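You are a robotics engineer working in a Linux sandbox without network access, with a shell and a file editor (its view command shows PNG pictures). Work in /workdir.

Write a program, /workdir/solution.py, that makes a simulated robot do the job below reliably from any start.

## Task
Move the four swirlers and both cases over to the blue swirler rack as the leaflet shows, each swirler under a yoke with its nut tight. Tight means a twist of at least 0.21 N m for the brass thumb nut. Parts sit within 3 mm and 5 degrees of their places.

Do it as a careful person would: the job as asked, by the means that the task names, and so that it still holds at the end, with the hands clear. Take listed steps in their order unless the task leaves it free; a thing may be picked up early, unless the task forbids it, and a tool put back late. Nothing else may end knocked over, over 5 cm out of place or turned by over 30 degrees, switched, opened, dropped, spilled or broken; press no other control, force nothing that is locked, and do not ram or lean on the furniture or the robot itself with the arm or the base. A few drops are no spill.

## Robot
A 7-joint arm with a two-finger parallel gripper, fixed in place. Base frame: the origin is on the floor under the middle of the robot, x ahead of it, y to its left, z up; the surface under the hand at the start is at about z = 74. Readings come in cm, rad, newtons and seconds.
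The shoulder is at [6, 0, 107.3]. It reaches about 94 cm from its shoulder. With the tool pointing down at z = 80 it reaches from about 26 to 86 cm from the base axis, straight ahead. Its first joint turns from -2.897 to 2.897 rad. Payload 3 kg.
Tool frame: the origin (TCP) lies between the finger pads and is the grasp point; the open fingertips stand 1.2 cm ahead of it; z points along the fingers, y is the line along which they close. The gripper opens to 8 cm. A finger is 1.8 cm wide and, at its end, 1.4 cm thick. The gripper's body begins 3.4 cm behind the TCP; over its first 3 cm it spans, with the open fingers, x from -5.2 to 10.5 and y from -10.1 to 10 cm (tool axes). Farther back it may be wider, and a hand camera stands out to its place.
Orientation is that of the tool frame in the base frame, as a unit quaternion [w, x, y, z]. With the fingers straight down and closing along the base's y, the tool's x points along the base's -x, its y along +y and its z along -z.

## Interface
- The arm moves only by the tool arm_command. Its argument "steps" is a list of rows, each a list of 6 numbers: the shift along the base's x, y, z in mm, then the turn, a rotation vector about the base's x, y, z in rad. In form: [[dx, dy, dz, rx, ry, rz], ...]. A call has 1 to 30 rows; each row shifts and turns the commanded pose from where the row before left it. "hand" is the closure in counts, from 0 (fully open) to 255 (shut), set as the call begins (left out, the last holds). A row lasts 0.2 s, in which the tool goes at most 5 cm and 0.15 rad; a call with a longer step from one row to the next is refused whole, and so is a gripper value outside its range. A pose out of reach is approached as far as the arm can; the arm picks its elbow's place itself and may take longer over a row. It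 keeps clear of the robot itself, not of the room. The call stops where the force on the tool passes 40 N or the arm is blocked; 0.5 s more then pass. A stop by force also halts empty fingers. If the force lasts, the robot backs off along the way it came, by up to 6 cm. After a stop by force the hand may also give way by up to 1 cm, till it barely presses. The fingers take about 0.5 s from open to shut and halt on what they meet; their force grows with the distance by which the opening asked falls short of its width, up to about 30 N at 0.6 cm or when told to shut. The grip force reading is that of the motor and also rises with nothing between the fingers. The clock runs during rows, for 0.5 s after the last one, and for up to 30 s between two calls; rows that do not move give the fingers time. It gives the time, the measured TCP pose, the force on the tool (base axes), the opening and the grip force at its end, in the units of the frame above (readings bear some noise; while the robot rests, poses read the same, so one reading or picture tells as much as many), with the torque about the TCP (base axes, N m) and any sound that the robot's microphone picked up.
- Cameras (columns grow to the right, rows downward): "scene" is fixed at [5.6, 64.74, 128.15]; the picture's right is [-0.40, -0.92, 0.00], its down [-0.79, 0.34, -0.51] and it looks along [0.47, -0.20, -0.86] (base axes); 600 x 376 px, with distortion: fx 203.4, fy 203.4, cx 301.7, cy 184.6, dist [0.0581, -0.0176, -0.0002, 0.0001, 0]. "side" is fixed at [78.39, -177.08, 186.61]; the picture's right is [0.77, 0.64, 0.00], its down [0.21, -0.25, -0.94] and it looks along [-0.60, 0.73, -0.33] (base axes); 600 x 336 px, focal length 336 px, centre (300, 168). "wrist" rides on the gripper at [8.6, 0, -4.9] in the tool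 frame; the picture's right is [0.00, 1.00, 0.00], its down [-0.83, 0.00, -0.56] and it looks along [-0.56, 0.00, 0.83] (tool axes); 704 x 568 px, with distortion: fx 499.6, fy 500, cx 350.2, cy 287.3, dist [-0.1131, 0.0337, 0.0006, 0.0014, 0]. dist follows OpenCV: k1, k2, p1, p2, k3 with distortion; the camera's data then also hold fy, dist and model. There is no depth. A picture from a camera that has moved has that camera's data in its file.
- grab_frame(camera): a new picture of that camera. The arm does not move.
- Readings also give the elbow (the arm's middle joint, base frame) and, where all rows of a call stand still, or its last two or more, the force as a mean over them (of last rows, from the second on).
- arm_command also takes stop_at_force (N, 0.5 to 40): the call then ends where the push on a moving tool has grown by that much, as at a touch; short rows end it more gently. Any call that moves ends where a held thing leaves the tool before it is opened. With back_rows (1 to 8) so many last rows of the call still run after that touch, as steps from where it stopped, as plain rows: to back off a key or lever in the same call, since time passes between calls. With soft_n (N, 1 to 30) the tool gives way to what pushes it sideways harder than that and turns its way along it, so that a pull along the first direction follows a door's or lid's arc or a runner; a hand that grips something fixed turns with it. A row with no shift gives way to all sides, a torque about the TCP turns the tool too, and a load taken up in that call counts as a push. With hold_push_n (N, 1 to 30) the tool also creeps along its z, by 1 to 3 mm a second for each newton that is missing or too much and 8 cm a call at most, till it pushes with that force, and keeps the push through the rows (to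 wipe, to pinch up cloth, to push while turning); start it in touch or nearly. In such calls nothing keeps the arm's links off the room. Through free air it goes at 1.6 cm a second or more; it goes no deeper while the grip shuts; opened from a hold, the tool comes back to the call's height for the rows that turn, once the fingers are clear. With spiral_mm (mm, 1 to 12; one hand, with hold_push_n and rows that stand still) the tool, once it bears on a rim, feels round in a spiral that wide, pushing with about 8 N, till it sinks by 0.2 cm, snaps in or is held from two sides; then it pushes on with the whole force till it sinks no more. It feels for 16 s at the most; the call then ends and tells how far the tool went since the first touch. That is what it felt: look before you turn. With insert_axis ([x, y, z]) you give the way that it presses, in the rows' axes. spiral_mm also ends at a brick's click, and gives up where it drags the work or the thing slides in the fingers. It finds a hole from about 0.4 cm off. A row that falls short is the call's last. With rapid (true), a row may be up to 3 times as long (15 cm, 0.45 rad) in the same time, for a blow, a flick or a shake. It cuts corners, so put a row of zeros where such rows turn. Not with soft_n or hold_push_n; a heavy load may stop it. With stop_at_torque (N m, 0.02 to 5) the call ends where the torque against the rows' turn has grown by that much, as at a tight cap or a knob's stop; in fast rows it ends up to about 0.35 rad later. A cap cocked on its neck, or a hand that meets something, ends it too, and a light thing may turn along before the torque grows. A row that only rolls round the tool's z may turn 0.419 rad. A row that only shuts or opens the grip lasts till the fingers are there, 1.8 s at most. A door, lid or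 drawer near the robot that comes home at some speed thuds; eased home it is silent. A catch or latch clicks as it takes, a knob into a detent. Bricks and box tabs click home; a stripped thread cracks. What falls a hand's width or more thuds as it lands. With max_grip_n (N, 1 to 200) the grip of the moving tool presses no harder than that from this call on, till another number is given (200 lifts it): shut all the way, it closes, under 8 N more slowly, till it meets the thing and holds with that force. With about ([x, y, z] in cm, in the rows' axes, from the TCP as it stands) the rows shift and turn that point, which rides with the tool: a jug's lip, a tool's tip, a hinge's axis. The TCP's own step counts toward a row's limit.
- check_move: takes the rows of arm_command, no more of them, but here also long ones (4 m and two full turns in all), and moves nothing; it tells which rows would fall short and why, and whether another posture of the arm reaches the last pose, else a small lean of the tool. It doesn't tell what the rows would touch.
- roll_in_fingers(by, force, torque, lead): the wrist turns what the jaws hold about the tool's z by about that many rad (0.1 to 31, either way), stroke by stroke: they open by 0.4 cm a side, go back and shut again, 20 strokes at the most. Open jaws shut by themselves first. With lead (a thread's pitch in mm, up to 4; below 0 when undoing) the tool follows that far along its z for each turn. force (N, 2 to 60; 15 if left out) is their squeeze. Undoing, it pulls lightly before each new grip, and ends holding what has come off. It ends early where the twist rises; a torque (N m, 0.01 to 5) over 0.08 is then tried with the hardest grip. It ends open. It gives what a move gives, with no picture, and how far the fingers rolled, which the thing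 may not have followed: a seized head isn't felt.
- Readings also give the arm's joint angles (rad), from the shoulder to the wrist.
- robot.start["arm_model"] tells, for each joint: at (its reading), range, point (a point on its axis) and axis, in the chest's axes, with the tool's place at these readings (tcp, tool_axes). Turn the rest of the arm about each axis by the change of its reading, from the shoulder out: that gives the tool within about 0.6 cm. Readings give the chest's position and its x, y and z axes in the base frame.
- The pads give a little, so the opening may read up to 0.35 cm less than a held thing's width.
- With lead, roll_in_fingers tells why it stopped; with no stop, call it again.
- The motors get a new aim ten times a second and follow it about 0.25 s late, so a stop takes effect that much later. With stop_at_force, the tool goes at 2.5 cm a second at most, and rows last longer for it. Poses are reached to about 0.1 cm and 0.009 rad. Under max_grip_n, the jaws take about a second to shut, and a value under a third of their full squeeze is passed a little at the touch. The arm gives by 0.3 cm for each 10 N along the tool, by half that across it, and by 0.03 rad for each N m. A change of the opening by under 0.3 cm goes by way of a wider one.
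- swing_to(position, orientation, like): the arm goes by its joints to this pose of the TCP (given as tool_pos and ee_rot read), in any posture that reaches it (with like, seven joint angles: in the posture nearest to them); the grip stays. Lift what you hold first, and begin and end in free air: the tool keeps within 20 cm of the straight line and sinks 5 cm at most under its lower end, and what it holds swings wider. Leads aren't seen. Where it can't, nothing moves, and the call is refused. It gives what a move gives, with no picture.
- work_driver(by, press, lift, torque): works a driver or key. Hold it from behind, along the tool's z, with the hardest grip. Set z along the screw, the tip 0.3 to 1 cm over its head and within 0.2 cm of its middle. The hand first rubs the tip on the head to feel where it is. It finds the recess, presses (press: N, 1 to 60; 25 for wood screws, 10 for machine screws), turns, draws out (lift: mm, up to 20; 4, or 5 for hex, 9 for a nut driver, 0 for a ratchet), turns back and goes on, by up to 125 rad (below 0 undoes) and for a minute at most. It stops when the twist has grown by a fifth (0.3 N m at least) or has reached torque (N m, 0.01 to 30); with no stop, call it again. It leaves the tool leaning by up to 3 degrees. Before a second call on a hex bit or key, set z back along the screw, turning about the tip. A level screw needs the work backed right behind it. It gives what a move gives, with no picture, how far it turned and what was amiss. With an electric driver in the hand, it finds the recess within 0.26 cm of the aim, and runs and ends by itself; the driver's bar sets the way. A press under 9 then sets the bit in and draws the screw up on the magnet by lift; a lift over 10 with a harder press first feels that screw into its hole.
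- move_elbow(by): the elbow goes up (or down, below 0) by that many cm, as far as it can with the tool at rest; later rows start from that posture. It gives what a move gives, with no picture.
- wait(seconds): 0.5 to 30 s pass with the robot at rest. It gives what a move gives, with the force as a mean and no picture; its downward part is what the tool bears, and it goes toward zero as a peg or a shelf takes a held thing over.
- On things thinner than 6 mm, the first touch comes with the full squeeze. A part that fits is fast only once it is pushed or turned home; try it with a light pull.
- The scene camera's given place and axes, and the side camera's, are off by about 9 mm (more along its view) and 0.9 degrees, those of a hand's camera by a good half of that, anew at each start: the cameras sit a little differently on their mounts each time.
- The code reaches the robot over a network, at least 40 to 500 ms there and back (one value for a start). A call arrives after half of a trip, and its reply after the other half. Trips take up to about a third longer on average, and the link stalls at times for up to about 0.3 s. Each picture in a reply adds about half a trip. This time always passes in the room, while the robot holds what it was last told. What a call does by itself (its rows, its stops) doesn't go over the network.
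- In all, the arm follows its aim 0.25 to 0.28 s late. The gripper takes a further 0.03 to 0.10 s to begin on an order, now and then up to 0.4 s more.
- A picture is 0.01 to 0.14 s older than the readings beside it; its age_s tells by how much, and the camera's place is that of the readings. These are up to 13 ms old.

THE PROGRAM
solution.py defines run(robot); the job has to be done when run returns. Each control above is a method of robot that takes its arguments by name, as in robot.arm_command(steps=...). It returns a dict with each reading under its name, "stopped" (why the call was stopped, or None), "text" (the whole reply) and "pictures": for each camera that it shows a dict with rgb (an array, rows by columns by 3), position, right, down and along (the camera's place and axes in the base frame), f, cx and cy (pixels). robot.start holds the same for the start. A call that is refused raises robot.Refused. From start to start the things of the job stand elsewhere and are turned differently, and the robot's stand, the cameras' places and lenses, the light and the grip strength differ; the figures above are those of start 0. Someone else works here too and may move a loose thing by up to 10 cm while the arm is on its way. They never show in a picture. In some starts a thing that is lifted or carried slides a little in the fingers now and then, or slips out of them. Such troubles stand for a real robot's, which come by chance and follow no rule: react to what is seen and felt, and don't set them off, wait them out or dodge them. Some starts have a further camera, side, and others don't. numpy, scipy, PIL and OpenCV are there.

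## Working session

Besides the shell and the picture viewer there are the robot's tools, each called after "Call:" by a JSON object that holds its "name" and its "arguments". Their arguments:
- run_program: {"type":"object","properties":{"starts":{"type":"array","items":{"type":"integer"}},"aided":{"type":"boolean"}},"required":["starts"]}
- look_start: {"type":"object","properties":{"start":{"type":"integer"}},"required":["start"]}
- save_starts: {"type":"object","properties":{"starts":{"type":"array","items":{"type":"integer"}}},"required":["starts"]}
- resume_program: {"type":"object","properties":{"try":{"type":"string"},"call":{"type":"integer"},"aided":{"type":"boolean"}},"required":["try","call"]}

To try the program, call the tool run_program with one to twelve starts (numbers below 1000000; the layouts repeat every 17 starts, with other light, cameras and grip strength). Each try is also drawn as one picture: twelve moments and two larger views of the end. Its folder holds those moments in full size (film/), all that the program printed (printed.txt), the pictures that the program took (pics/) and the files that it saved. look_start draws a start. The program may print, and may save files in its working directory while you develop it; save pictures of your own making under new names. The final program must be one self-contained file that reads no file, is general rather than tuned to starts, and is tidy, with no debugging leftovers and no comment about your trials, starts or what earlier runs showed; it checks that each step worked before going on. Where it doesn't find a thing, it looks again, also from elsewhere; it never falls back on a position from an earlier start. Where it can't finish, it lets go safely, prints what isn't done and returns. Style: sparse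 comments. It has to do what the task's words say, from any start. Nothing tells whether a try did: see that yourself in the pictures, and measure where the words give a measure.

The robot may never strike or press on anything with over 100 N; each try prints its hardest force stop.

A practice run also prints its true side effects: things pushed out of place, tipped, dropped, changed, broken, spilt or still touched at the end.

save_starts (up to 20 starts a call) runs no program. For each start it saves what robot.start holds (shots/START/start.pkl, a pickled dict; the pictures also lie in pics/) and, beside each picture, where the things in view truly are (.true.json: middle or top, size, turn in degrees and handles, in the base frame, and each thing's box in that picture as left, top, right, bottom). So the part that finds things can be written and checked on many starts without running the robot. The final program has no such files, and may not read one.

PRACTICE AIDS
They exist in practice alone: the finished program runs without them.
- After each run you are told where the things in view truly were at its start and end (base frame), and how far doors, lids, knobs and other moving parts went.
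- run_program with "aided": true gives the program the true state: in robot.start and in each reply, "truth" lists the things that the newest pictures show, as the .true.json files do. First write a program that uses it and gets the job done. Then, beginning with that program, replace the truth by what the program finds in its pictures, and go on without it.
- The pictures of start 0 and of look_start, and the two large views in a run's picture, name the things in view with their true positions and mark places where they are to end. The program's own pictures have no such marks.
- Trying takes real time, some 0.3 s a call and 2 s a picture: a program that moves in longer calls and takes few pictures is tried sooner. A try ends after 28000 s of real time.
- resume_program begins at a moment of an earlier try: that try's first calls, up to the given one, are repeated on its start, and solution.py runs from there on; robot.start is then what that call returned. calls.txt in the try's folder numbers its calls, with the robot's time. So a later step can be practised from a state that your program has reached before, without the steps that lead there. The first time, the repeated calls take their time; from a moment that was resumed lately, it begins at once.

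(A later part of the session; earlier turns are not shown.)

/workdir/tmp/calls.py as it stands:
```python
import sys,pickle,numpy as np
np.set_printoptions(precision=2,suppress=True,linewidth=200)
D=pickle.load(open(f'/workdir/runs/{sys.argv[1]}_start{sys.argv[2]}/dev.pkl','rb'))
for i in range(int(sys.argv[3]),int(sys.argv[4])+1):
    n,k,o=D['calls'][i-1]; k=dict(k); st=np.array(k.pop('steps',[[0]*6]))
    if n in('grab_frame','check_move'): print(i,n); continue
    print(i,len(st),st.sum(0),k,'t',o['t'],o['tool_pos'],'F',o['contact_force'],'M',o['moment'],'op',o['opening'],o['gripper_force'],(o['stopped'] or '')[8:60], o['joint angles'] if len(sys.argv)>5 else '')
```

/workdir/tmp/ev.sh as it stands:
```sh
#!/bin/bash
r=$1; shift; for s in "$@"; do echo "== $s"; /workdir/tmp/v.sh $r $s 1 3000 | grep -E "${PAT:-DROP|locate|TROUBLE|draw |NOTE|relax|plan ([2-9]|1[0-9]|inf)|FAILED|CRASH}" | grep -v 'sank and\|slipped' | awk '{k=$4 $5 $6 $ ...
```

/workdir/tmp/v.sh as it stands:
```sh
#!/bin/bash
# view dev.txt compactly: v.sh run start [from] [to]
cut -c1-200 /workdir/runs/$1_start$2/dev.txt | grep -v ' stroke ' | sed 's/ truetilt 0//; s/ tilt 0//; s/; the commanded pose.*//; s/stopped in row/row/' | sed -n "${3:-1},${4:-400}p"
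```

Call:
{"name": "run_program", "arguments": {"starts": [69,70,71,72,74,75,78,79,80,83], "aided": true}}

```text
start 69: the program ran to its end; ended at 1093 s after 691 calls; force stops 0; side effects: none; picture: runs/025_start69/film.png
truly, at the start (base frame, cm): small swirler middle [48.4, 42.7, 77.1], turned 78.0 degrees; neck yoke middle [39.6, 32.1, 74.5], turned 155.0 degrees; small swirler middle [59.8, 36.4, 77.1], turned -132.0 degrees; neck yoke middle [43.1, 16.9, 74.5], turned 9.0 degrees; small swirler middle [71.1, 41.9, 77.1], turned -163.0 degrees; neck yoke middle [43.6, 1.9, 74.5], turned 10.0 degrees; small swirler middle [39.1, 47.0, 77.1], turned -66.0 degrees; neck yoke middle [45.8, -23.8, 74.5], turned -32.0 degrees; pin case middle [69.7, -18.6, 75.9], turned 44.0 degrees; target case middle [67.2, -29.4, 75.9], turned 136.0 degrees; brass thumb nut middle [35.8, 5.4, 74.8], turned -110.0 degrees; brass thumb nut middle [57.7, -17.1, 74.8], turned 151.0 degrees; brass thumb nut middle [39.8, -9.2, 74.8], turned -82.0 degrees; brass thumb nut middle [36.2, -20.3, 74.8], turned -136.0 degrees; leaflet middle [74.7, 9.8, 91.3], turned -90.0 degrees; blue swirler rack middle [54.8, 9.8, 77.4], turned -90.0 degrees
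truly, at the end (base frame, cm): small swirler middle [54.8, 6.6, 78.6], turned 33.0 degrees; neck yoke middle [54.7, -0.2, 79.0], turned 90.0 degrees; small swirler middle [54.8, 13.4, 78.6], turned -132.0 degrees; neck yoke middle [54.8, 13.4, 79.0], turned -90.0 degrees; small swirler middle [54.7, 20.2, 78.6], turned 174.0 degrees; neck yoke middle [54.7, 20.2, 79.0], turned 90.0 degrees; small swirler middle [54.8, -0.2, 78.6], turned -129.0 degrees; neck yoke middle [54.8, 6.6, 79.0], turned -90.0 degrees; pin case middle [54.8, 27.2, 77.4], turned 90.0 degrees; target case middle [54.7, -7.3, 77.4], turned 90.0 degrees; brass thumb nut middle [60.0, -0.2, 80.3], turned -128.0 degrees; brass thumb nut middle [60.0, 20.2, 80.3], turned -179.0 degrees; brass thumb nut middle [60.0, 6.6, 80.3], turned -74.0 degrees; brass thumb nut middle [60.0, 13.4, 80.3], turned -108.0 degrees; leaflet middle [74.7, 9.8, 91.3], turned -90.0 degrees; blue swirler rack middle [54.8, 10.0, 77.4], turned -90.0 degrees
All parts are in their places and the nuts are tight.

start 70: the program ran to its end; ended at 1111 s after 677 calls; force stops 0; side effects: none; picture: runs/025_start70/film.png
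truly, at the start (base frame, cm): small swirler middle [22.7, 56.8, 77.1], turned -157.0 degrees; neck yoke middle [26.6, 31.3, 74.5], turned -151.0 degrees; small swirler middle [13.1, 63.3, 77.1], turned 77.0 degrees; neck yoke middle [32.8, 37.1, 74.5], turned -133.0 degrees; small swirler middle [33.9, 63.2, 77.1], turned 73.0 degrees; neck yoke middle [38.7, 25.7, 74.5], turned -22.0 degrees; small swirler middle [29.3, 70.2, 77.1], turned 170.0 degrees; neck yoke middle [52.7, 13.5, 74.5], turned 46.0 degrees; pin case middle [68.7, 11.1, 75.9], turned -86.0 degrees; target case middle [79.7, 30.1, 75.9], turned -108.0 degrees; brass thumb nut middle [69.4, 26.1, 74.8], turned -46.0 degrees; brass thumb nut middle [63.6, 3.6, 74.8], turned 154.0 degrees; brass thumb nut middle [45.1, 13.3, 74.8], turned 135.0 degrees; brass thumb nut middle [60.3, -2.0, 74.8], turned 1.0 degrees
truly, at the end (base frame, cm): small swirler middle [52.9, 31.6, 78.6], turned 158.0 degrees; neck yoke middle [52.9, 31.6, 79.0], turned 135.0 degrees; small swirler middle [48.0, 36.3, 78.6], turned 33.0 degrees; neck yoke middle [38.3, 45.9, 79.0], turned 136.0 degrees; small swirler middle [43.2, 41.1, 78.6], turned 74.0 degrees; neck yoke middle [48.0, 36.3, 79.0], turned -45.0 degrees; small swirler middle [38.3, 45.9, 78.6], turned 12.0 degrees; neck yoke middle [43.1, 41.1, 79.0], turned 136.0 degrees; pin case middle [33.3, 50.8, 77.4], turned -44.0 degrees; target case middle [57.9, 26.5, 77.4], turned 135.0 degrees; brass thumb nut middle [42.0, 49.6, 80.3], turned -58.0 degrees; brass thumb nut middle [46.9, 44.8, 80.3], turned 164.0 degrees; brass thumb nut middle [56.5, 35.2, 80.3], turned 145.0 degrees; brass thumb nut middle [51.7, 40.0, 80.3], turned 32.0 degrees;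 blue swirler rack middle [45.6, 38.7, 77.4], turned -45.0 degrees; leaflet middle [60.0, 52.7, 91.3], turned -45.0 degrees
All parts are in their places and the nuts are tight.

start 71: the program ran to its end; ended at 907 s after 595 calls; force stops 0; side effects: none; picture: runs/025_start71/film.png
truly, at the start (base frame, cm): small swirler middle [12.0, 64.2, 77.1], turned -50.0 degrees; neck yoke middle [9.6, 56.0, 74.5], turned 33.0 degrees; small swirler middle [18.9, 72.6, 77.1], turned 91.0 degrees; neck yoke middle [19.9, 44.2, 74.5], turned 98.0 degrees; small swirler middle [23.9, 80.7, 77.1], turned 62.0 degrees; neck yoke middle [29.1, 33.7, 74.5], turned 62.0 degrees; small swirler middle [9.1, 74.9, 77.1], turned 9.0 degrees; neck yoke middle [43.0, 22.9, 74.5], turned 43.0 degrees; pin case middle [48.8, 25.9, 75.9], turned -130.0 degrees; target case middle [68.2, 37.4, 75.9], turned -91.0 degrees; brass thumb nut middle [56.6, 18.5, 74.8], turned 68.0 degrees; brass thumb nut middle [52.3, 31.5, 74.8], turned 12.0 degrees; brass thumb nut middle [36.4, 21.3, 74.8], turned -179.0 degrees
truly, at the end (base frame, cm): small swirler middle [42.6, 42.0, 78.6], turned -91.0 degrees; neck yoke middle [33.0, 51.6, 79.0], turned -45.0 degrees; small swirler middle [37.7, 46.8, 78.6], turned 91.0 degrees; neck yoke middle [37.7, 46.8, 79.0], turned 135.0 degrees; small swirler middle [28.1, 56.5, 78.6], turned 64.0 degrees; neck yoke middle [42.6, 42.0, 79.0], turned 135.0 degrees; small swirler middle [32.9, 51.6, 78.6], turned -12.0 degrees; neck yoke middle [28.1, 56.5, 79.0], turned -45.0 degrees; pin case middle [48.8, 25.9, 75.9], turned -130.0 degrees; target case middle [68.2, 37.4, 75.9], turned -91.0 degrees; brass thumb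 nut middle [36.6, 55.3, 80.3], turned 69.0 degrees; brass thumb nut middle [41.4, 50.5, 80.3], turned -2.0 degrees; brass thumb nut middle [46.2, 45.7, 80.3], turned -171.0 degrees; brass thumb nut middle [71.2, 46.5, 74.8], turned 55.0 degrees; blue swirler rack middle [35.3, 49.3, 77.4], turned -45.0 degrees; leaflet middle [49.9, 63.8, 91.3], turned -45.0 degrees
Stopped: the fingers missed the nut. Not done: nut 4, case 1, case 2, the last check.

start 72: the program ran to its end; ended at 1143 s after 711 calls; force stops 0; side effects: none; picture: runs/025_start72/film.png
truly, at the start (base frame, cm): small swirler middle [27.8, 86.0, 77.1], turned 95.0 degrees; neck yoke middle [13.4, 52.3, 74.5], turned 23.0 degrees; small swirler middle [2.6, 60.2, 77.1], turned -19.0 degrees; neck yoke middle [25.4, 42.8, 74.5], turned 52.0 degrees; small swirler middle [30.8, 73.6, 77.1], turned 69.0 degrees; neck yoke middle [35.4, 31.1, 74.5], turned 44.0 degrees; small swirler middle [18.6, 65.5, 77.1], turned 86.0 degrees; neck yoke middle [47.4, 22.1, 74.5], turned 39.0 degrees; pin case middle [67.3, 38.2, 75.9], turned 145.0 degrees; target case middle [75.2, 31.2, 75.9], turned -51.0 degrees; brass thumb nut middle [40.7, 20.8, 74.8], turned 127.0 degrees; brass thumb nut middle [53.2, 9.8, 74.8], turned 118.0 degrees; brass thumb nut middle [61.8, 30.0, 74.8], turned -159.0 degrees; brass thumb nut middle [56.4, 15.1, 74.8], turned 19.0 degrees; grey t-shirt middle [73.4, -5.4, 75.1], its own corners (two of the hem, then the upper outer ends) [[87.8, -17.5, 74.2], [98.0, 7.3, 74.2], [73.8, 14.8, 74.1], [64.1, -26.6, 74.1]], the middle of its top edge [52.4, -5.2, 74.9], 45% lying open
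truly, at the end (base frame, cm): small swirler middle [31.4, 53.0, 78.6], turned 28.0 degrees; neck yoke middle [41.1, 43.4, 79.0], turned -45.0 degrees; small swirler middle [45.9, 38.6, 78.6], turned -56.0 degrees; neck yoke middle [36.3, 48.2, 79.0], turned -45.0 degrees; small swirler middle [36.2, 48.2, 78.6], turned 115.0 degrees; neck yoke middle [31.4, 53.0, 79.0], turned -45.0 degrees; small swirler middle [41.1, 43.4, 78.6], turned 63.0 degrees; neck yoke middle [45.8, 38.6, 79.0], turned 135.0 degrees; pin case middle [26.4, 57.9, 77.4], turned 135.0 degrees; target case middle [50.7, 33.7, 77.4], turned -45.0 degrees; brass thumb nut middle [49.5, 42.3, 80.3], turned 135.0 degrees; brass thumb nut middle [44.7, 47.1, 80.3], turned 145.0 degrees; brass thumb nut middle [35.0, 56.7, 80.3], turned -152.0 degrees; brass thumb nut middle [39.8, 51.9, 80.3], turned 48.0 degrees; blue swirler rack middle [38.6, 45.8, 77.4], turned -45.0 degrees; leaflet middle [52.9, 59.7, 91.3], turned -45.0 degrees
All parts are in their places and the nuts are tight.

start 74: the program ran to its end; ended at 1450 s after 911 calls; force stops 0; side effects: none; picture: runs/025_start74/film.png
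truly, at the start (base frame, cm): small swirler middle [27.9, 41.0, 77.1], turned 63.0 degrees; neck yoke middle [9.0, 53.9, 74.5], turned -91.0 degrees; small swirler middle [17.3, 60.0, 77.1], turned 149.0 degrees; neck yoke middle [23.2, 34.4, 74.5], turned -137.0 degrees; small swirler middle [25.4, 63.1, 77.1], turned -5.0 degrees; neck yoke middle [37.6, 31.4, 74.5], turned 44.0 degrees; small swirler middle [27.1, 82.0, 77.1], turned 115.0 degrees; neck yoke middle [50.7, 11.5, 74.5], turned 52.0 degrees; pin case middle [62.3, 16.2, 75.9], turned -45.0 degrees; target case middle [81.7, 29.8, 75.9], turned 40.0 degrees; brass thumb nut middle [57.0, 20.3, 74.8], turned 21.0 degrees; brass thumb nut middle [66.5, 12.0, 74.8], turned -113.0 degrees; brass thumb nut middle [67.1, 24.8, 74.8], turned -122.0 degrees; brass thumb nut middle [40.2, 20.0, 74.8], turned -169.0 degrees
truly, at the end (base frame, cm): small swirler middle [49.6, 35.0, 78.6], turned 41.0 degrees; neck yoke middle [40.0, 44.5, 79.0], turned -45.0 degrees; small swirler middle [44.8, 39.8, 78.6], turned 126.0 degrees; neck yoke middle [49.5, 35.0, 79.0], turned 135.0 degrees; small swirler middle [40.0, 44.6, 78.6], turned -28.0 degrees; neck yoke middle [35.2, 49.3, 79.0], turned 135.0 degrees; small swirler middle [35.1, 49.4, 78.6], turned 91.0 degrees; neck yoke middle [44.8, 39.8, 79.0], turned 135.0 degrees; pin case middle [30.1, 54.3, 77.4], turned -44.0 degrees; target case middle [54.5, 30.1, 77.4], turned 136.0 degrees; brass thumb nut middle [48.4, 43.5, 80.3], turned 76.0 degrees; brass thumb nut middle [43.6, 48.3, 80.3], turned -65.0 degrees; brass thumb nut middle [38.7, 53.1, 80.3], turned -115.0 degrees; brass thumb nut middle [53.2, 38.7, 80.3], turned 158.0 degrees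; blue swirler rack middle [42.3, 42.2, 77.4], turned -45.0 degrees; leaflet middle [56.5, 56.2, 91.3], turned -45.0 degrees
All parts are in their places and the nuts are tight.

start 75: the program ran to its end; ended at 1385 s after 856 calls; force stops 0; side effects: none; picture: runs/025_start75/film.png
truly, at the start (base frame, cm): small swirler middle [33.2, 82.0, 77.1], turned 0.0 degrees; neck yoke middle [14.1, 64.0, 74.5], turned -149.0 degrees; small swirler middle [33.5, 68.9, 77.1], turned -158.0 degrees; neck yoke middle [30.9, 46.4, 74.5], turned 46.0 degrees; small swirler middle [22.3, 53.3, 77.1], turned 46.0 degrees; neck yoke middle [42.8, 35.6, 74.5], turned 67.0 degrees; small swirler middle [22.4, 67.0, 77.1], turned -29.0 degrees; neck yoke middle [51.7, 26.4, 74.5], turned 136.0 degrees; pin case middle [83.0, 25.7, 75.9], turned 131.0 degrees; target case middle [65.6, 25.0, 75.9], turned -148.0 degrees; brass thumb nut middle [56.3, 20.6, 74.8], turned 111.0 degrees; brass thumb nut middle [76.0, 29.8, 74.8], turned 164.0 degrees; brass thumb nut middle [72.6, 21.3, 74.8], turned -95.0 degrees; blue swirler rack middle [49.5, 49.2, 77.4], turned -45.0 degrees
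truly, at the end (base frame, cm): small swirler middle [42.2, 56.5, 78.6], turned -23.0 degrees; neck yoke middle [42.3, 56.5, 79.0], turned 135.0 degrees; small swirler middle [47.0, 51.7, 78.6], turned 179.0 degrees; neck yoke middle [51.9, 46.9, 79.0], turned 135.0 degrees; small swirler middle [56.7, 42.1, 78.6], turned 2.0 degrees; neck yoke middle [56.8, 42.1, 79.0], turned 135.0 degrees; small swirler middle [51.9, 46.9, 78.6], turned -51.0 degrees; neck yoke middle [47.1, 51.7, 79.0], turned 135.0 degrees; pin case middle [37.3, 61.4, 77.4], turned 136.0 degrees; target case middle [61.6, 37.2, 77.4], turned 135.0 degrees; brass thumb nut middle [45.9, 60.2, 80.3], turned -115.0 degrees; brass thumb nut middle [60.4, 45.8, 80.3], turned 121.0 degrees; brass thumb nut middle [50.8, 55.4, 80.3], turned -167.0 degrees; brass thumb nut middle [55.6, 50.6, 80.3], turned -86.0 degrees; blue swirler rack middle [49.5, 49.3, 77.4], turned -45.0 degrees
All parts are in their places and the nuts are tight.

start 78: the program ran to its end; ended at 873 s after 557 calls; force stops 0; side effects: none; picture: runs/025_start78/film.png
truly, at the start (base frame, cm): small swirler middle [12.2, 49.8, 77.1], turned -54.0 degrees; neck yoke middle [6.6, 43.3, 74.5], turned 29.0 degrees; small swirler middle [16.0, 57.2, 77.1], turned 76.0 degrees; neck yoke middle [16.3, 32.4, 74.5], turned 64.0 degrees; small swirler middle [20.1, 65.7, 77.1], turned -166.0 degrees; neck yoke middle [28.1, 22.5, 74.5], turned -157.0 degrees; small swirler middle [6.7, 61.9, 77.1], turned -66.0 degrees; neck yoke middle [41.1, 9.9, 74.5], turned 42.0 degrees; pin case middle [56.1, 6.5, 75.9], turned -40.0 degrees; target case middle [63.1, 12.8, 75.9], turned -100.0 degrees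; brass thumb nut middle [47.8, 11.5, 74.8], turned -41.0 degrees; brass thumb nut middle [54.3, 17.7, 74.8], turned -16.0 degrees; brass thumb nut middle [71.5, 32.4, 74.8], turned 71.0 degrees; brass thumb nut middle [64.7, 26.4, 74.8], turned 165.0 degrees; blue swirler rack middle [35.4, 35.1, 77.4], turned -45.0 degrees; leaflet middle [49.4, 49.1, 91.3], turned -45.0 degrees
truly, at the end (base frame, cm): small swirler middle [42.2, 28.1, 78.6], turned -98.0 degrees; neck yoke middle [27.8, 42.4, 79.0], turned -45.0 degrees; small swirler middle [37.4, 32.8, 78.6], turned 34.0 degrees; neck yoke middle [37.4, 32.9, 79.0], turned -44.0 degrees; small swirler middle [27.8, 42.4, 78.6], turned 171.0 degrees; neck yoke middle [42.3, 28.0, 79.0], turned 135.0 degrees; small swirler middle [32.6, 37.6, 78.6], turned -112.0 degrees; neck yoke middle [32.6, 37.6, 79.0], turned 135.0 degrees; pin case middle [56.1, 6.5, 75.9], turned -40.0 degrees; target case middle [63.1, 12.8, 75.9], turned -100.0 degrees; brass thumb nut middle [45.9, 31.8, 80.3], turned -11.0 degrees; brass thumb nut middle [41.0, 36.5, 80.3], turned 61.0 degrees; brass thumb nut middle [71.5, 32.4, 74.8], turned 71.0 degrees; brass thumb nut middle [36.2, 41.3, 80.3], turned 67.0 degrees; leaflet middle [49.5, 49.6, 91.3], turned -44.0 degrees; blue swirler rack middle [35.0, 35.3, 77.4], turned -45.0 degrees
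Stopped: stopped in row 3: the arm was blocked (forearm on something outside); the commanded pose is now the measured one. Not done: nut 4, case 1, case 2, the last check.

start 79: the program ran to its end; ended at 1336 s after 681 calls; force stops 0; side effects: none; picture: runs/025_start79/film.png
truly, at the start (base frame, cm): small swirler middle [4.7, 57.2, 77.1], turned -147.0 degrees; neck yoke middle [-6.7, 58.8, 74.5], turned 40.0 degrees; small swirler middle [-5.8, 71.0, 77.1], turned -95.0 degrees; neck yoke middle [12.4, 45.0, 74.5], turned -163.0 degrees; small swirler middle [9.9, 79.7, 77.1], turned 126.0 degrees; neck yoke middle [23.2, 35.5, 74.5], turned 44.0 degrees; small swirler middle [6.6, 66.2, 77.1], turned 28.0 degrees; neck yoke middle [35.2, 26.5, 74.5], turned 41.0 degrees; pin case middle [49.4, 21.6, 75.9], turned 93.0 degrees; target case middle [58.5, 34.4, 75.9], turned -47.0 degrees; brass thumb nut middle [34.3, 16.1, 74.8], turned 103.0 degrees; brass thumb nut middle [42.9, 29.7, 74.8], turned -145.0 degrees; brass thumb nut middle [63.2, 50.3, 74.8], turned 61.0 degrees; brass thumb nut middle [45.2, 15.5, 74.8], turned -35.0 degrees; blue swirler rack middle [28.3, 49.2, 77.4], turned -45.0 degrees; grey t-shirt middle [62.8, -1.8, 75.1], its own corners (two of the hem, then the upper outer ends) [[77.2, -14.0, 74.2], [87.4, 10.8, 74.2], [63.2, 18.3, 74.1], [53.5, -23.0, 74.1]], the middle of its top edge [41.8, -1.7, 74.9], 45% lying open
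truly, at the end (base frame, cm): small swirler middle [35.5, 42.1, 78.6], turned 169.0 degrees; neck yoke middle [25.8, 51.8, 79.0], turned -45.0 degrees; small swirler middle [25.8, 51.7, 78.6], turned -118.0 degrees; neck yoke middle [30.6, 47.0, 79.0], turned 135.0 degrees; small swirler middle [20.9, 56.5, 78.6], turned 102.0 degrees; neck yoke middle [21.0, 56.5, 79.0], turned -45.0 degrees; small swirler middle [30.6, 46.9, 78.6], turned 10.0 degrees; neck yoke middle [35.5, 42.1, 79.0], turned -45.0 degrees; pin case middle [16.0, 61.5, 77.4], turned 135.0 degrees; target case middle [40.5, 37.2, 77.4], turned -45.0 degrees; brass thumb nut middle [39.1, 45.8, 80.3], turned 113.0 degrees; brass thumb nut middle [29.4, 55.4, 80.3], turned -92.0 degrees; brass thumb nut middle [24.6, 60.2, 80.3], turned 85.0 degrees; brass thumb nut middle [34.3, 50.6, 80.3], turned -27.0 degrees; blue swirler rack middle [28.2, 49.3, 77.4], turned -45.0 degrees; leaflet middle [42.3, 63.3, 91.3], turned -45.0 degrees
All parts are in their places and the nuts are tight.

start 80: the program ran to its end; ended at 1092 s after 650 calls; force stops 0; side effects: none; picture: runs/025_start80/film.png
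truly, at the start (base frame, cm): small swirler middle [31.4, 77.6, 77.1], turned 107.0 degrees; neck yoke middle [7.5, 53.0, 74.5], turned -123.0 degrees; small swirler middle [17.9, 79.8, 77.1], turned 103.0 degrees; neck yoke middle [22.2, 39.3, 74.5], turned 41.0 degrees; small swirler middle [20.9, 68.5, 77.1], turned -51.0 degrees; neck yoke middle [30.3, 25.1, 74.5], turned 37.0 degrees; small swirler middle [1.6, 66.1, 77.1], turned -136.0 degrees; neck yoke middle [43.0, 15.8, 74.5], turned 43.0 degrees; pin case middle [54.8, 14.0, 75.9], turned -137.0 degrees; target case middle [65.5, 23.7, 75.9], turned 13.0 degrees; brass thumb nut middle [53.2, 23.2, 74.8], turned -44.0 degrees; brass thumb nut middle [35.7, 15.3, 74.8], turned 60.0 degrees; brass thumb nut middle [72.4, 29.4, 74.8], turned 117.0 degrees; brass thumb nut middle [62.4, 16.5, 74.8], turned -128.0 degrees; blue swirler rack middle [35.4, 42.1, 77.4], turned -45.0 degrees; leaflet middle [49.4, 56.2, 91.3], turned -45.0 degrees
truly, at the end (base frame, cm): small swirler middle [28.0, 49.5, 78.6], turned 62.0 degrees; neck yoke middle [32.7, 44.7, 79.0], turned 135.0 degrees; small swirler middle [32.8, 44.7, 78.6], turned 81.0 degrees; neck yoke middle [28.0, 49.5, 79.0], turned -45.0 degrees; small swirler middle [37.6, 39.9, 78.6], turned -50.0 degrees; neck yoke middle [42.4, 35.1, 79.0], turned -44.0 degrees; small swirler middle [42.5, 35.1, 78.6], turned 180.0 degrees; neck yoke middle [37.6, 39.9, 79.0], turned 136.0 degrees; pin case middle [22.9, 54.3, 77.4], turned -45.0 degrees; target case middle [47.4, 30.1, 77.4], turned -45.0 degrees; brass thumb nut middle [41.2, 43.6, 80.3], turned -57.0 degrees; brass thumb nut middle [46.1, 38.8, 80.3], turned 70.0 degrees; brass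 thumb nut middle [31.6, 53.1, 80.3], turned 150.0 degrees; brass thumb nut middle [36.4, 48.3, 80.3], turned -118.0 degrees; blue swirler rack middle [35.2, 42.3, 77.4], turned -45.0 degrees; leaflet middle [49.4, 56.2, 91.3], turned -45.0 degrees
All parts are in their places and the nuts are tight.

start 83: the program ran to its end; ended at 1077 s after 685 calls; force stops 0; side effects: none; picture: runs/025_start83/film.png
truly, at the start (base frame, cm): small swirler middle [71.8, 41.7, 77.1], turned 77.0 degrees; neck yoke middle [34.0, 35.0, 74.5], turned 14.0 degrees; small swirler middle [43.1, 39.2, 77.1], turned 14.0 degrees; neck yoke middle [34.9, 19.6, 74.5], turned -35.0 degrees; small swirler middle [50.9, 35.9, 77.1], turned 92.0 degrees; neck yoke middle [36.5, -0.1, 74.5], turned -1.0 degrees; small swirler middle [55.1, 43.0, 77.1], turned -20.0 degrees; neck yoke middle [34.7, -18.4, 74.5], turned -8.0 degrees; pin case middle [44.0, -26.6, 75.9], turned -88.0 degrees; target case middle [56.9, -22.0, 75.9], turned -107.0 degrees; brass thumb nut middle [72.7, -23.8, 74.8], turned -71.0 degrees; brass thumb nut middle [42.4, -16.6, 74.8], turned 157.0 degrees; brass thumb nut middle [57.8, -14.8, 74.8], turned -111.0 degrees; brass thumb nut middle [31.2, 3.4, 74.8], turned -7.0 degrees; blue swirler rack middle [49.8, 9.8, 77.4], turned -90.0 degrees; leaflet middle [69.9, 8.5, 91.3], turned -90.0 degrees
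truly, at the end (base frame, cm): small swirler middle [49.7, 20.2, 78.6], turned 76.0 degrees; neck yoke middle [49.7, 20.2, 79.0], turned -90.0 degrees; small swirler middle [49.8, -0.2, 78.6], turned -30.0 degrees; neck yoke middle [49.8, 13.5, 79.0], turned -89.0 degrees; small swirler middle [49.8, 6.7, 78.6], turned 70.0 degrees; neck yoke middle [49.8, -0.2, 79.0], turned -90.0 degrees; small swirler middle [49.7, 13.5, 78.6], turned -43.0 degrees; neck yoke middle [49.8, 6.7, 79.0], turned 90.0 degrees; pin case middle [49.6, 27.2, 77.4], turned -90.0 degrees; target case middle [49.7, -7.1, 77.4], turned 90.0 degrees; brass thumb nut middle [54.9, 20.3, 80.3], turned -102.0 degrees; brass thumb nut middle [55.0, 6.7, 80.3], turned -175.0 degrees; brass thumb nut middle [54.9, 13.5, 80.3], turned -102.0 degrees; brass thumb nut middle [55.0, -0.1, 80.3], turned -25.0 degrees; leaflet middle [70.1, 8.7, 91.3], turned -89.0 degrees; blue swirler rack middle [49.7, 10.1, 77.4], turned -90.0 degrees
All parts are in their places and the nuts are tight.
```

```bash
cd /workdir; tmp/v.sh 025 71 1 3000 | awk '$1+0>775' | cut -c1-170; tmp/v.sh 025 78 1 3000 | awk '$1+0>640' | cut -c1-170
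```

```text
786s c511 p75 spot 0.94 0.08 | nut [28.13 23.21 0.80] err [0.07 0.01 0.02]
788s c514 p76 spot 0.93 0.02 | nut [28.13 23.19 0.80] err [0.06 -0.00 0.02]
791s c516 p76 closed 0.01 28.60 [1.10 -0.30 13.50]
794s c518 p76 TROUBLE the fingers missed the nut
803s c521 p77 seek nut 1
805s c524 p78 seek nut 1
808s c527 p79 seek nut 1
811s c530 p80 seek nut 1
813s c533 p81 seek nut 0
813s c534 p81 plan 2.92 [80.02 0.62 76.04 -0.11 0.14 -0.20] 2.80 | nut [27.37 23.36 0.80]
821s c537 p82 spot 0.94 0.03 | nut [27.34 23.37 0.80] err [0.01 -0.01 0.02]
823s c540 p83 spot 0.83 0.10 | nut [27.40 23.44 0.80] err [0.10 0.00 0.02]
826s c541 p83 NOTE row 6: the arm was blocked (forearm on something outside)
826s c541 p83 closed 4.10 0.10 [-0.50 -0.30 -0.70]
828s c543 p83 TROUBLE the fingers missed the nut
839s c546 p84 seek nut 1
841s c549 p85 seek nut 1
845s c552 p86 seek nut 1
848s c555 p87 seek nut 1
850s c558 p88 seek nut 0
850s c559 p88 plan 3.13 [79.96 0.62 76.04 -0.11 0.14 -0.20] 2.80 | nut [27.35 23.28 0.80]
857s c562 p89 spot 0.95 0.08 | nut [27.34 23.35 0.80] err [0.03 -0.02 0.02]
859s c565 p90 spot 0.87 0.02 | nut [27.36 23.37 0.80] err [0.05 -0.03 0.02]
862s c566 p90 NOTE row 6: the arm was blocked (forearm on something outside)
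862s c566 p90 closed 4.10 0.10 [0.30 -0.40 0.40]
864s c568 p90 TROUBLE the fingers missed the nut
876s c571 p91 seek nut 1
878s c574 p92 seek nut 1
881s c577 p93 seek nut 1
884s c580 p94 seek nut 1
886s c583 p95 seek nut 0
886s c584 p95 plan 2.93 [80.02 0.62 76.04 -0.11 0.14 -0.20] 2.80 | nut [27.36 23.32 0.80]
893s c587 p96 spot 0.97 0.02 | nut [27.34 23.33 0.80] err [0.01 -0.00 0.02]
895s c590 p97 spot 0.87 0.05 | nut [27.39 23.31 0.80] err [0.03 -0.05 0.02]
898s c591 p97 NOTE row 6: the arm was blocked (forearm on something outside)
898s c591 p97 closed 4.09 0.00 [-0.40 0.10 0.30]
900s c593 p97 TROUBLE the fingers missed the nut
733s c497 p72 twist 0.32 -0.46 2.70 -0.12 [-0.80 1.00 0.20] row 12: the torque grew by the amount a
737s c502 p73 confirm 0.94 0.00 | nut [-3.40 5.20 6.30] err [0.03 0.07 0.03]
737s c503 p73 plan 4.02 [73.07 0.46 76.15 0.04 0.14 -0.40] 2.80 | nut [27.94 23.85 0.80]
737s c504 p73 draw 0.70 [72.77 0.40 77.09 -0.13 0.00 -0.40] [-0.00 -4.00 0.00]
760s c506 p73 NOTE row 19: the arm was blocked
760s c506 p73 TROUBLE row 19: the arm was blocked
760s c507 p73 plan 4.02 [73.07 0.46 76.15 0.04 0.14 -0.40] 2.80 | nut [27.94 23.85 0.80]
760s c508 p73 draw 0.70 [72.77 0.40 77.09 -0.13 0.00 -0.40] [-0.00 -4.00 0.00]
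772s c511 p74 spot 0.93 0.09 | nut [27.86 23.88 0.80] err [0.06 0.14 0.03]
773s c513 p74 NOTE row 2: the arm was blocked (forearm on something outside)
773s c513 p74 TROUBLE row 2: the arm was blocked (forearm on something outside)
773s c513 p74 plan inf None None | nut [27.86 23.88 0.80]
773s c514 p74 draw 0.72 [72.76 0.40 77.09 -0.13 0.00 -0.40] [-0.00 -4.00 0.00]
784s c517 p75 spot 0.95 0.03 | nut [27.87 23.90 0.80] err [0.08 0.15 0.03]
786s c519 p75 NOTE row 2: the arm was blocked (forearm on something outside)
786s c519 p75 TROUBLE row 2: the arm was blocked (forearm on something outside)
786s c519 p75 plan inf None None | nut [27.87 23.90 0.80]
786s c520 p75 draw 0.74 [72.79 0.40 77.09 -0.13 0.00 -0.40] [-0.00 -4.00 0.00]
798s c523 p76 spot 0.91 0.03 | nut [27.86 23.88 0.80] err [0.06 0.14 0.03]
800s c525 p76 NOTE row 3: the arm was blocked (forearm on something outside)
800s c525 p76 TROUBLE row 3: the arm was blocked (forearm on something outside)
800s c525 p76 plan inf None None | nut [27.86 23.88 0.80]
800s c526 p76 draw 0.72 [72.76 0.40 77.09 -0.13 0.00 -0.40] [-0.00 -4.00 0.00]
812s c529 p77 spot 0.92 0.02 | nut [27.86 23.89 0.80] err [0.06 0.15 0.03]
813s c531 p77 NOTE row 2: the arm was blocked (forearm on something outside)
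813s c531 p77 TROUBLE row 2: the arm was blocked (forearm on something outside)
813s c531 p77 plan inf None None | nut [27.86 23.89 0.80]
813s c532 p77 draw 0.73 [72.77 0.40 77.09 -0.13 0.00 -0.40] [-0.00 -4.00 0.00]
825s c535 p78 spot 0.87 0.01 | nut [27.87 23.89 0.80] err [0.07 0.15 0.03]
826s c537 p78 NOTE row 3: the arm was blocked
826s c537 p78 TROUBLE row 3: the arm was blocked
826s c537 p78 plan inf None None | nut [27.87 23.89 0.80]
826s c538 p78 draw 0.73 [72.78 0.40 77.09 -0.13 0.00 -0.40] [-0.00 -4.00 0.00]
838s c541 p79 spot 0.85 0.02 | nut [27.85 23.88 0.80] err [0.05 0.15 0.03]
840s c543 p79 NOTE row 3: the arm was blocked (forearm on something outside)
840s c543 p79 TROUBLE row 3: the arm was blocked (forearm on something outside)
840s c543 p79 plan inf None None | nut [27.85 23.88 0.80]
840s c544 p79 draw 0.72 [72.77 0.40 77.09 -0.13 0.00 -0.40] [-0.00 -4.00 0.00]
852s c547 p80 spot 0.89 0.01 | nut [27.85 23.87 0.80] err [0.05 0.15 0.03]
854s c549 p80 NOTE row 3: the arm was blocked (forearm on something outside)
854s c549 p80 TROUBLE row 3: the arm was blocked (forearm on something outside)
854s c549 p80 plan inf None None | nut [27.85 23.87 0.80]
854s c550 p80 draw 0.71 [72.76 0.40 77.09 -0.13 0.00 -0.40] [-0.00 -4.00 0.00]
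866s c553 p81 spot 0.85 0.02 | nut [27.87 23.87 0.80] err [0.06 0.13 0.03]
868s c555 p81 NOTE row 3: the arm was blocked (forearm on something outside)
868s c555 p81 TROUBLE row 3: the arm was blocked (forearm on something outside)
```

```bash
cd /workdir && N=22 tmp/ev.sh 025 69 70 72 74 75 79 80 83
```

```text
== 69
47s c33 p12 TROUBLE the swirler is not where it was
56s c42 p15 locate 3 0.8 | swirler [-34.6 -17.4 3.09]
228s c165 p43 NOTE row 9: the held thing left the tool
240s c174 p46 locate 3 0.8 | yoke [32.9 -9.3 0.50]
316s c220 p56 plan 6.0 [37.4 0.1 75.8 -1.6 0.0 -0.30] 2 | yoke [7.8 -11.0 0.50]
316s c221 p56 draw 0.0 [37.0 0.2 76.2 0.0 -0.0 -0.00] [-4.0 0.0 0.00]
== 70
152s c105 p29 NOTE row 14: the held thing left the tool
162s c114 p32 locate 3 0.8 | swirler [-33.2 0.9 2.43] tilt 90 truetilt 90
297s c202 p52 plan 3.5 [46.7 1.0 75.6 1.3 -0.0 0.30] 2 | yoke [-8.2 -10.3 0.50]
297s c203 p52 draw 0.0 [44.0 0.8 76.2 -0.2 -0.0 -0.00] [-2.8 -2.8 0.00]
== 72
44s c36 p13 TROUBLE the swirler is not where it was
52s c45 p16 locate 3 0.2 | swirler [-35.7 -24.5 1.26] tilt 105
285s c202 p51 plan 2.4 [42.7 0.8 75.8 1.5 -0.0 0.20] 3.8 | yoke [7.8 -12.7 0.50]
1084s c669 p85 plan 3.8 [72.2 0.5 77.6 1.9 0.0 -0.50] 7 | pin case [25.6 14.7 1.88]
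1084s c670 p85 draw 0.2 [67.5 0.5 79.0 1.8 -0.0 -0.00] [2.8 -2.8 0.00]
== 74
236s c177 p46 plan inf None None | yoke [4.2 -10.9 0.50]
236s c178 p46 draw 0.0 [43.3 0.8 76.2 0.2 -0.0 -0.00] [-2.8 -2.8 0.00]
259s c190 p49 plan 3.1 [41.8 0.7 75.7 -1.0 0.0 -0.00] 3.8 | yoke [4.2 -13.6 0.50]
611s c416 p69 NOTE row 12: the held thing left the tool
620s c425 p72 locate 3 0.8 | nut [38.8 -0.5 0.81] tilt 179 truetilt 180
620s c426 p72 plan 8.1 [65.0 0.2 75.7 -0.0 0.0 0.50] 2.8 | nut [38.8 -0.5 0.81] tilt 179
669s c453 p79 plan 8.1 [50.9 0.1 75.7 0.2 0.0 0.40] 2.8 | nut [36.0 -15.9 0.80] tilt 178
721s c479 p86 locate 3 0.8 | nut [36.0 -16.7 0.78] tilt 178
721s c480 p86 plan 8.1 [50.2 0.1 75.6 0.1 0.0 0.40] 2.8 | nut [36.0 -16.7 0.78] tilt 178
775s c506 p93 locate 3 0.8 | nut [35.9 -16.8 0.78] tilt 178 truetilt 180
775s c507 p93 plan 8.1 [50.1 0.1 75.6 0.2 0.0 0.40] 2.8 | nut [35.9 -16.8 0.78] tilt 178
832s c533 p100 locate 3 0.8 | nut [36.0 -17.0 0.86] tilt 178
832s c534 p100 plan 7.8 [49.9 0.1 75.8 1.5 -0.0 0.80] 2.8 | nut [36.0 -17.0 0.86] tilt 178
890s c557 p106 relax [-1.3 0.0 1.3 2.4 -0.1 0.7 -1.30]
897s c560 p106 relaxed [0.7 -0.3 0.1 2.3 0.0 1.0 -0.03] None
900s c563 p107 locate 3 0.7 | nut [35.7 -17.3 1.39] tilt 90 truetilt 90
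900s c564 p107 plan 5.2 [49.9 0.1 75.7 0.7 0.0 0.50] 2.8 | nut [35.7 -17.3 1.39] tilt 90
943s c590 p114 locate 3 0.8 | nut [37.1 -17.1 1.43] tilt 90 truetilt 90
943s c591 p114 plan 5.2 [51.0 0.0 75.8 0.7 -0.0 0.50] 2.8 | nut [37.1 -17.1 1.43] tilt 90
990s c617 p121 locate 3 0.8 | nut [37.5 -16.9 1.42] tilt 90 truetilt 90
990s c618 p121 plan 4.6 [51.4 0.0 76.0 0.8 0.0 0.80] 2.8 | nut [37.5 -16.9 1.42] tilt 90
1038s c644 p128 locate 3 0.9 | nut [37.0 -17.1 0.80]
== 75
776s c486 p69 plan inf None None | nut [28.0 17.7 0.80]
776s c487 p69 draw 3.2 [82.9 0.4 76.6 2.1 -0.0 0.30] [1.5 -3.7 0.00]
812s c507 p75 locate 3 0.9 | nut [28.8 17.4 1.07] tilt 40 truetilt 40
812s c507 p75 plan inf None None | nut [28.8 17.4 1.07] tilt 40
812s c510 p75 draw 1.8 [82.0 0.5 77.6 1.3 -0.0 -0.40] [-1.5 -3.7 0.00]
830s c521 p78 draw 1.4 [87.6 0.4 78.0 0.3 0.0 -0.60] [-0.0 -4.0 0.00]
839s c527 p80 TROUBLE the nut is not where it was
839s c527 p80 plan inf None None | nut [28.1 17.0 1.07] tilt 40
839s c529 p80 draw 1.4 [87.6 0.4 78.0 0.3 0.0 -0.60] [-0.0 -4.0 0.00]
852s c540 p83 draw 1.4 [87.6 0.4 78.0 0.3 0.0 -0.60] [-0.0 -4.0 0.00]
878s c558 p89 locate 3 0.8 | nut [28.0 17.4 0.80]
878s c558 p89 plan inf None None | nut [28.0 17.4 0.80]
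878s c559 p89 draw 2.8 [82.6 0.4 76.6 2.1 -0.0 0.30] [1.5 -3.7 0.00]
915s c579 p95 locate 3 0.8 | nut [28.0 17.1 0.80]
915s c579 p95 plan inf None None | nut [28.0 17.1 0.80]
915s c580 p95 draw 1.9 [82.3 0.4 76.6 2.1 -0.0 0.30] [1.5 -3.7 0.00]
953s c600 p101 locate 3 0.9 | nut [28.8 17.0 1.07] tilt 40 truetilt 40
953s c600 p101 plan inf None None | nut [28.8 17.0 1.07] tilt 40
953s c601 p101 draw 1.2 [82.5 0.4 77.6 2.1 -0.0 0.30] [1.5 -3.7 0.00]
990s c621 p107 locate 3 0.9 | nut [28.4 16.8 1.09] tilt 40 truetilt 40
990s c621 p107 plan inf None None | nut [28.4 16.8 1.09] tilt 40
990s c622 p107 draw 1.3 [82.3 0.4 77.5 2.1 -0.0 0.20] [1.5 -3.7 0.00]
== 79
322s c180 p46 plan 2.4 [39.3 1.1 75.7 1.7 0.0 0.50] 3.8 | yoke [6.1 -13.3 0.50]
919s c489 p69 plan inf None None | nut [24.1 25.4 0.80]
919s c490 p69 draw 1.1 [75.6 0.6 76.7 -0.1 0.0 -0.40] [1.8 -0.7 0.00]
1020s c520 p76 draw 1.2 [76.5 0.6 76.7 -0.1 0.0 -0.50] [-0.0 -4.0 0.00]
== 80
136s c93 p26 plan 2.7 [81.7 1.2 79.1 1.8 0.0 0.90] 2.6 | swirler [-27.8 22.3 3.08]
286s c181 p46 plan 4.5 [45.2 1.2 75.7 1.0 0.0 0.60] 2 | yoke [-7.2 -11.3 0.50]
286s c182 p46 draw 0.0 [41.1 1.2 76.2 0.0 -0.0 -0.00] [-2.8 -2.8 0.00]
== 83
118s c96 p27 TROUBLE the swirler is not where it was
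854s c544 p76 relax [-0.0 0.5 0.6 2.0 2.1 -0.3 -2.33]
861s c548 p76 relaxed [0.2 -0.3 0.0 2.3 0.0 1.0 -0.01] None
```

```bash
cd /workdir && python3 tmp/calls.py 025 71 506 518 j | grep -v 'check_move\|grab' | sed 's/ M \[[^]]*\]//' | cut -c1-230; python3 tmp/calls.py 025 71 536 541 j | grep -v 'check_move\|grab'| sed 's/ M \[[^]]*\]//' | cut -c1-250;  python3 tmp/calls.py 025 78 500 519 j | grep -v 'check_move\|grab'| sed 's/ M \[[^]]*\]//' | cut -c1-250; ls runs/025_start78/film runs/025_start71/film
```

```text
506 6 [ 1.21  0.48 60.7   0.   -0.   -0.49] {'hand': 0} t 772.8 [36.68, 55.33, 90.13] F [-1.1, 0.4, -0.5] op 7.96 0.0  [1.613, 0.545, -0.597, 1.878, 0.401, 0.84, 0.017]
510 19 [ 391.63 -139.19  -95.22    0.23   -0.07   -0.28] {'hand': 124} t 785.7 [75.83, 41.47, 80.62] F [0.5, -0.1, -0.6] op 4.09 0.1  [0.773, 1.183, -0.456, 1.005, 0.709, 0.888, -0.309]
513 4 [-42.36  43.15 -29.     0.     0.    -0.  ] {'hand': 124} t 787.8 [71.64, 45.82, 77.72] F [0.2, 0.3, -0.2] op 4.09 0.1  [0.883, 1.192, -0.471, 1.087, 0.759, 0.808, -0.279]
515 6 [ -0.09  -0.16 -16.79   0.     0.    -0.  ] {'stop_at_force': 6} t 789.9 [71.8, 45.93, 76.82] F [0.1, -0.2, -0.3] op 4.09 0.1  [0.871, 1.218, -0.459, 1.061, 0.761, 0.792, -0.279]
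516 1 [0. 0. 0. 0. 0. 0.] {'hand': 255} t 791.2 [71.86, 45.76, 76.98] F [1.1, -0.3, 13.5] op 0.01 28.6  [0.873, 1.213, -0.463, 1.066, 0.757, 0.798, -0.278]
517 1 [0. 0. 0. 0. 0. 0.] {'hand': 124} t 792.9 [71.86, 45.74, 76.97] F [-0.6, -0.6, -0.4] op 4.11 0.0  [0.873, 1.211, -0.461, 1.07, 0.754, 0.798, -0.278]
518 3 [-1.28 -1.41 10.56  0.    0.    0.  ] {} t 794.1 [71.49, 45.61, 77.09] F [-0.7, -1.3, 0.1] op 4.11 0.2  [0.876, 1.194, -0.457, 1.094, 0.756, 0.796, -0.283]
536 9 [  92.76  194.52 -224.      0.24   -0.01   -0.78] {'hand': 124} t 821.2 [75.23, 42.02, 79.98] F [0.3, -0.8, -0.6] op 4.1 0.1  [0.843, 1.216, -0.565, 1.012, 0.833, 0.908, -0.34]
539 4 [-42.67  42.62 -29.     0.     0.    -0.  ] {'hand': 124} t 823.2 [70.95, 46.38, 77.05] F [-0.2, 0.0, 0.2] op 4.1 0.1  [0.932, 1.218, -0.536, 1.089, 0.836, 0.819, -0.297]
541 6 [  0.96   0.12 -16.79   0.     0.    -0.  ] {'stop_at_force': 6} t 825.5 [71.45, 47.07, 77.19] F [-0.5, -0.3, -0.7] op 4.1 0.1 in row 6: the arm was blocked (forearm on something  [0.915, 1.232, -0.517, 1.054, 0.838, 0.806, -0.298]
501 4 [ 1.4   0.26 61.55 -0.   -0.   -0.14] {'hand': 0} t 737.4 [36.29, 41.4, 90.21] F [0.5, 0.3, 0.3] op 7.96 0.0  [1.831, 0.257, -0.876, 2.344, 0.321, 0.653, -0.073]
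506 19 [ 389.38 -154.61  -95.22    0.2    -0.34   -0.52] {'hand': 0} t 760.5 [75.23, 25.73, 81.33] F [-0.9, -0.6, 0.6] op 7.96 0.1 in row 19: the arm was blocked; the commanded pose i [0.876, 0.932, -0.552, 1.641, 0.904, 0.382, -0.461]
510 3 [ 0.47  1.6  -6.99  0.    0.   -0.  ] {'hand': 0} t 771.6 [75.4, 25.89, 81.29] F [0.3, 0.7, 0.1] op 7.96 0.1  [0.867, 0.937, -0.543, 1.628, 0.909, 0.379, -0.461]
513 3 [-21.56  22.05 -29.     0.     0.    -0.  ] {'hand': 0} t 773.1 [75.48, 26.08, 81.21] F [1.0, -0.4, 0.3] op 7.96 0.1 in row 2: the arm was blocked (forearm on something  [0.866, 0.935, -0.536, 1.63, 0.913, 0.365, -0.457]
516 3 [-2.42 -1.11 -5.79 -0.01  0.01  0.01] {'hand': 0} t 784.1 [75.39, 25.85, 81.11] F [0.4, 0.1, 0.0] op 7.96 0.1  [0.866, 0.939, -0.539, 1.628, 0.904, 0.375, -0.457]
519 3 [-20.92  21.37 -29.     0.     0.    -0.  ] {'hand': 0} t 785.6 [75.39, 26.1, 81.11] F [0.2, 1.0, -0.5] op 7.96 0.1 in row 2: the arm was blocked (forearm on something  [0.864, 0.935, -0.531, 1.632, 0.909, 0.358, -0.456]
runs/025_start71/film:
00_0s.png
01_23s.png
02_79s.png
03_105s.png
04_151s.png
05_206s.png
06_299s.png
07_371s.png
08_512s.png
09_632s.png
10_823s.png
11_907s.png

runs/025_start78/film:
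00_0s.png
01_45s.png
02_79s.png
03_115s.png
04_161s.png
05_225s.png
06_283s.png
07_391s.png
08_540s.png
09_669s.png
10_782s.png
11_873s.png
```

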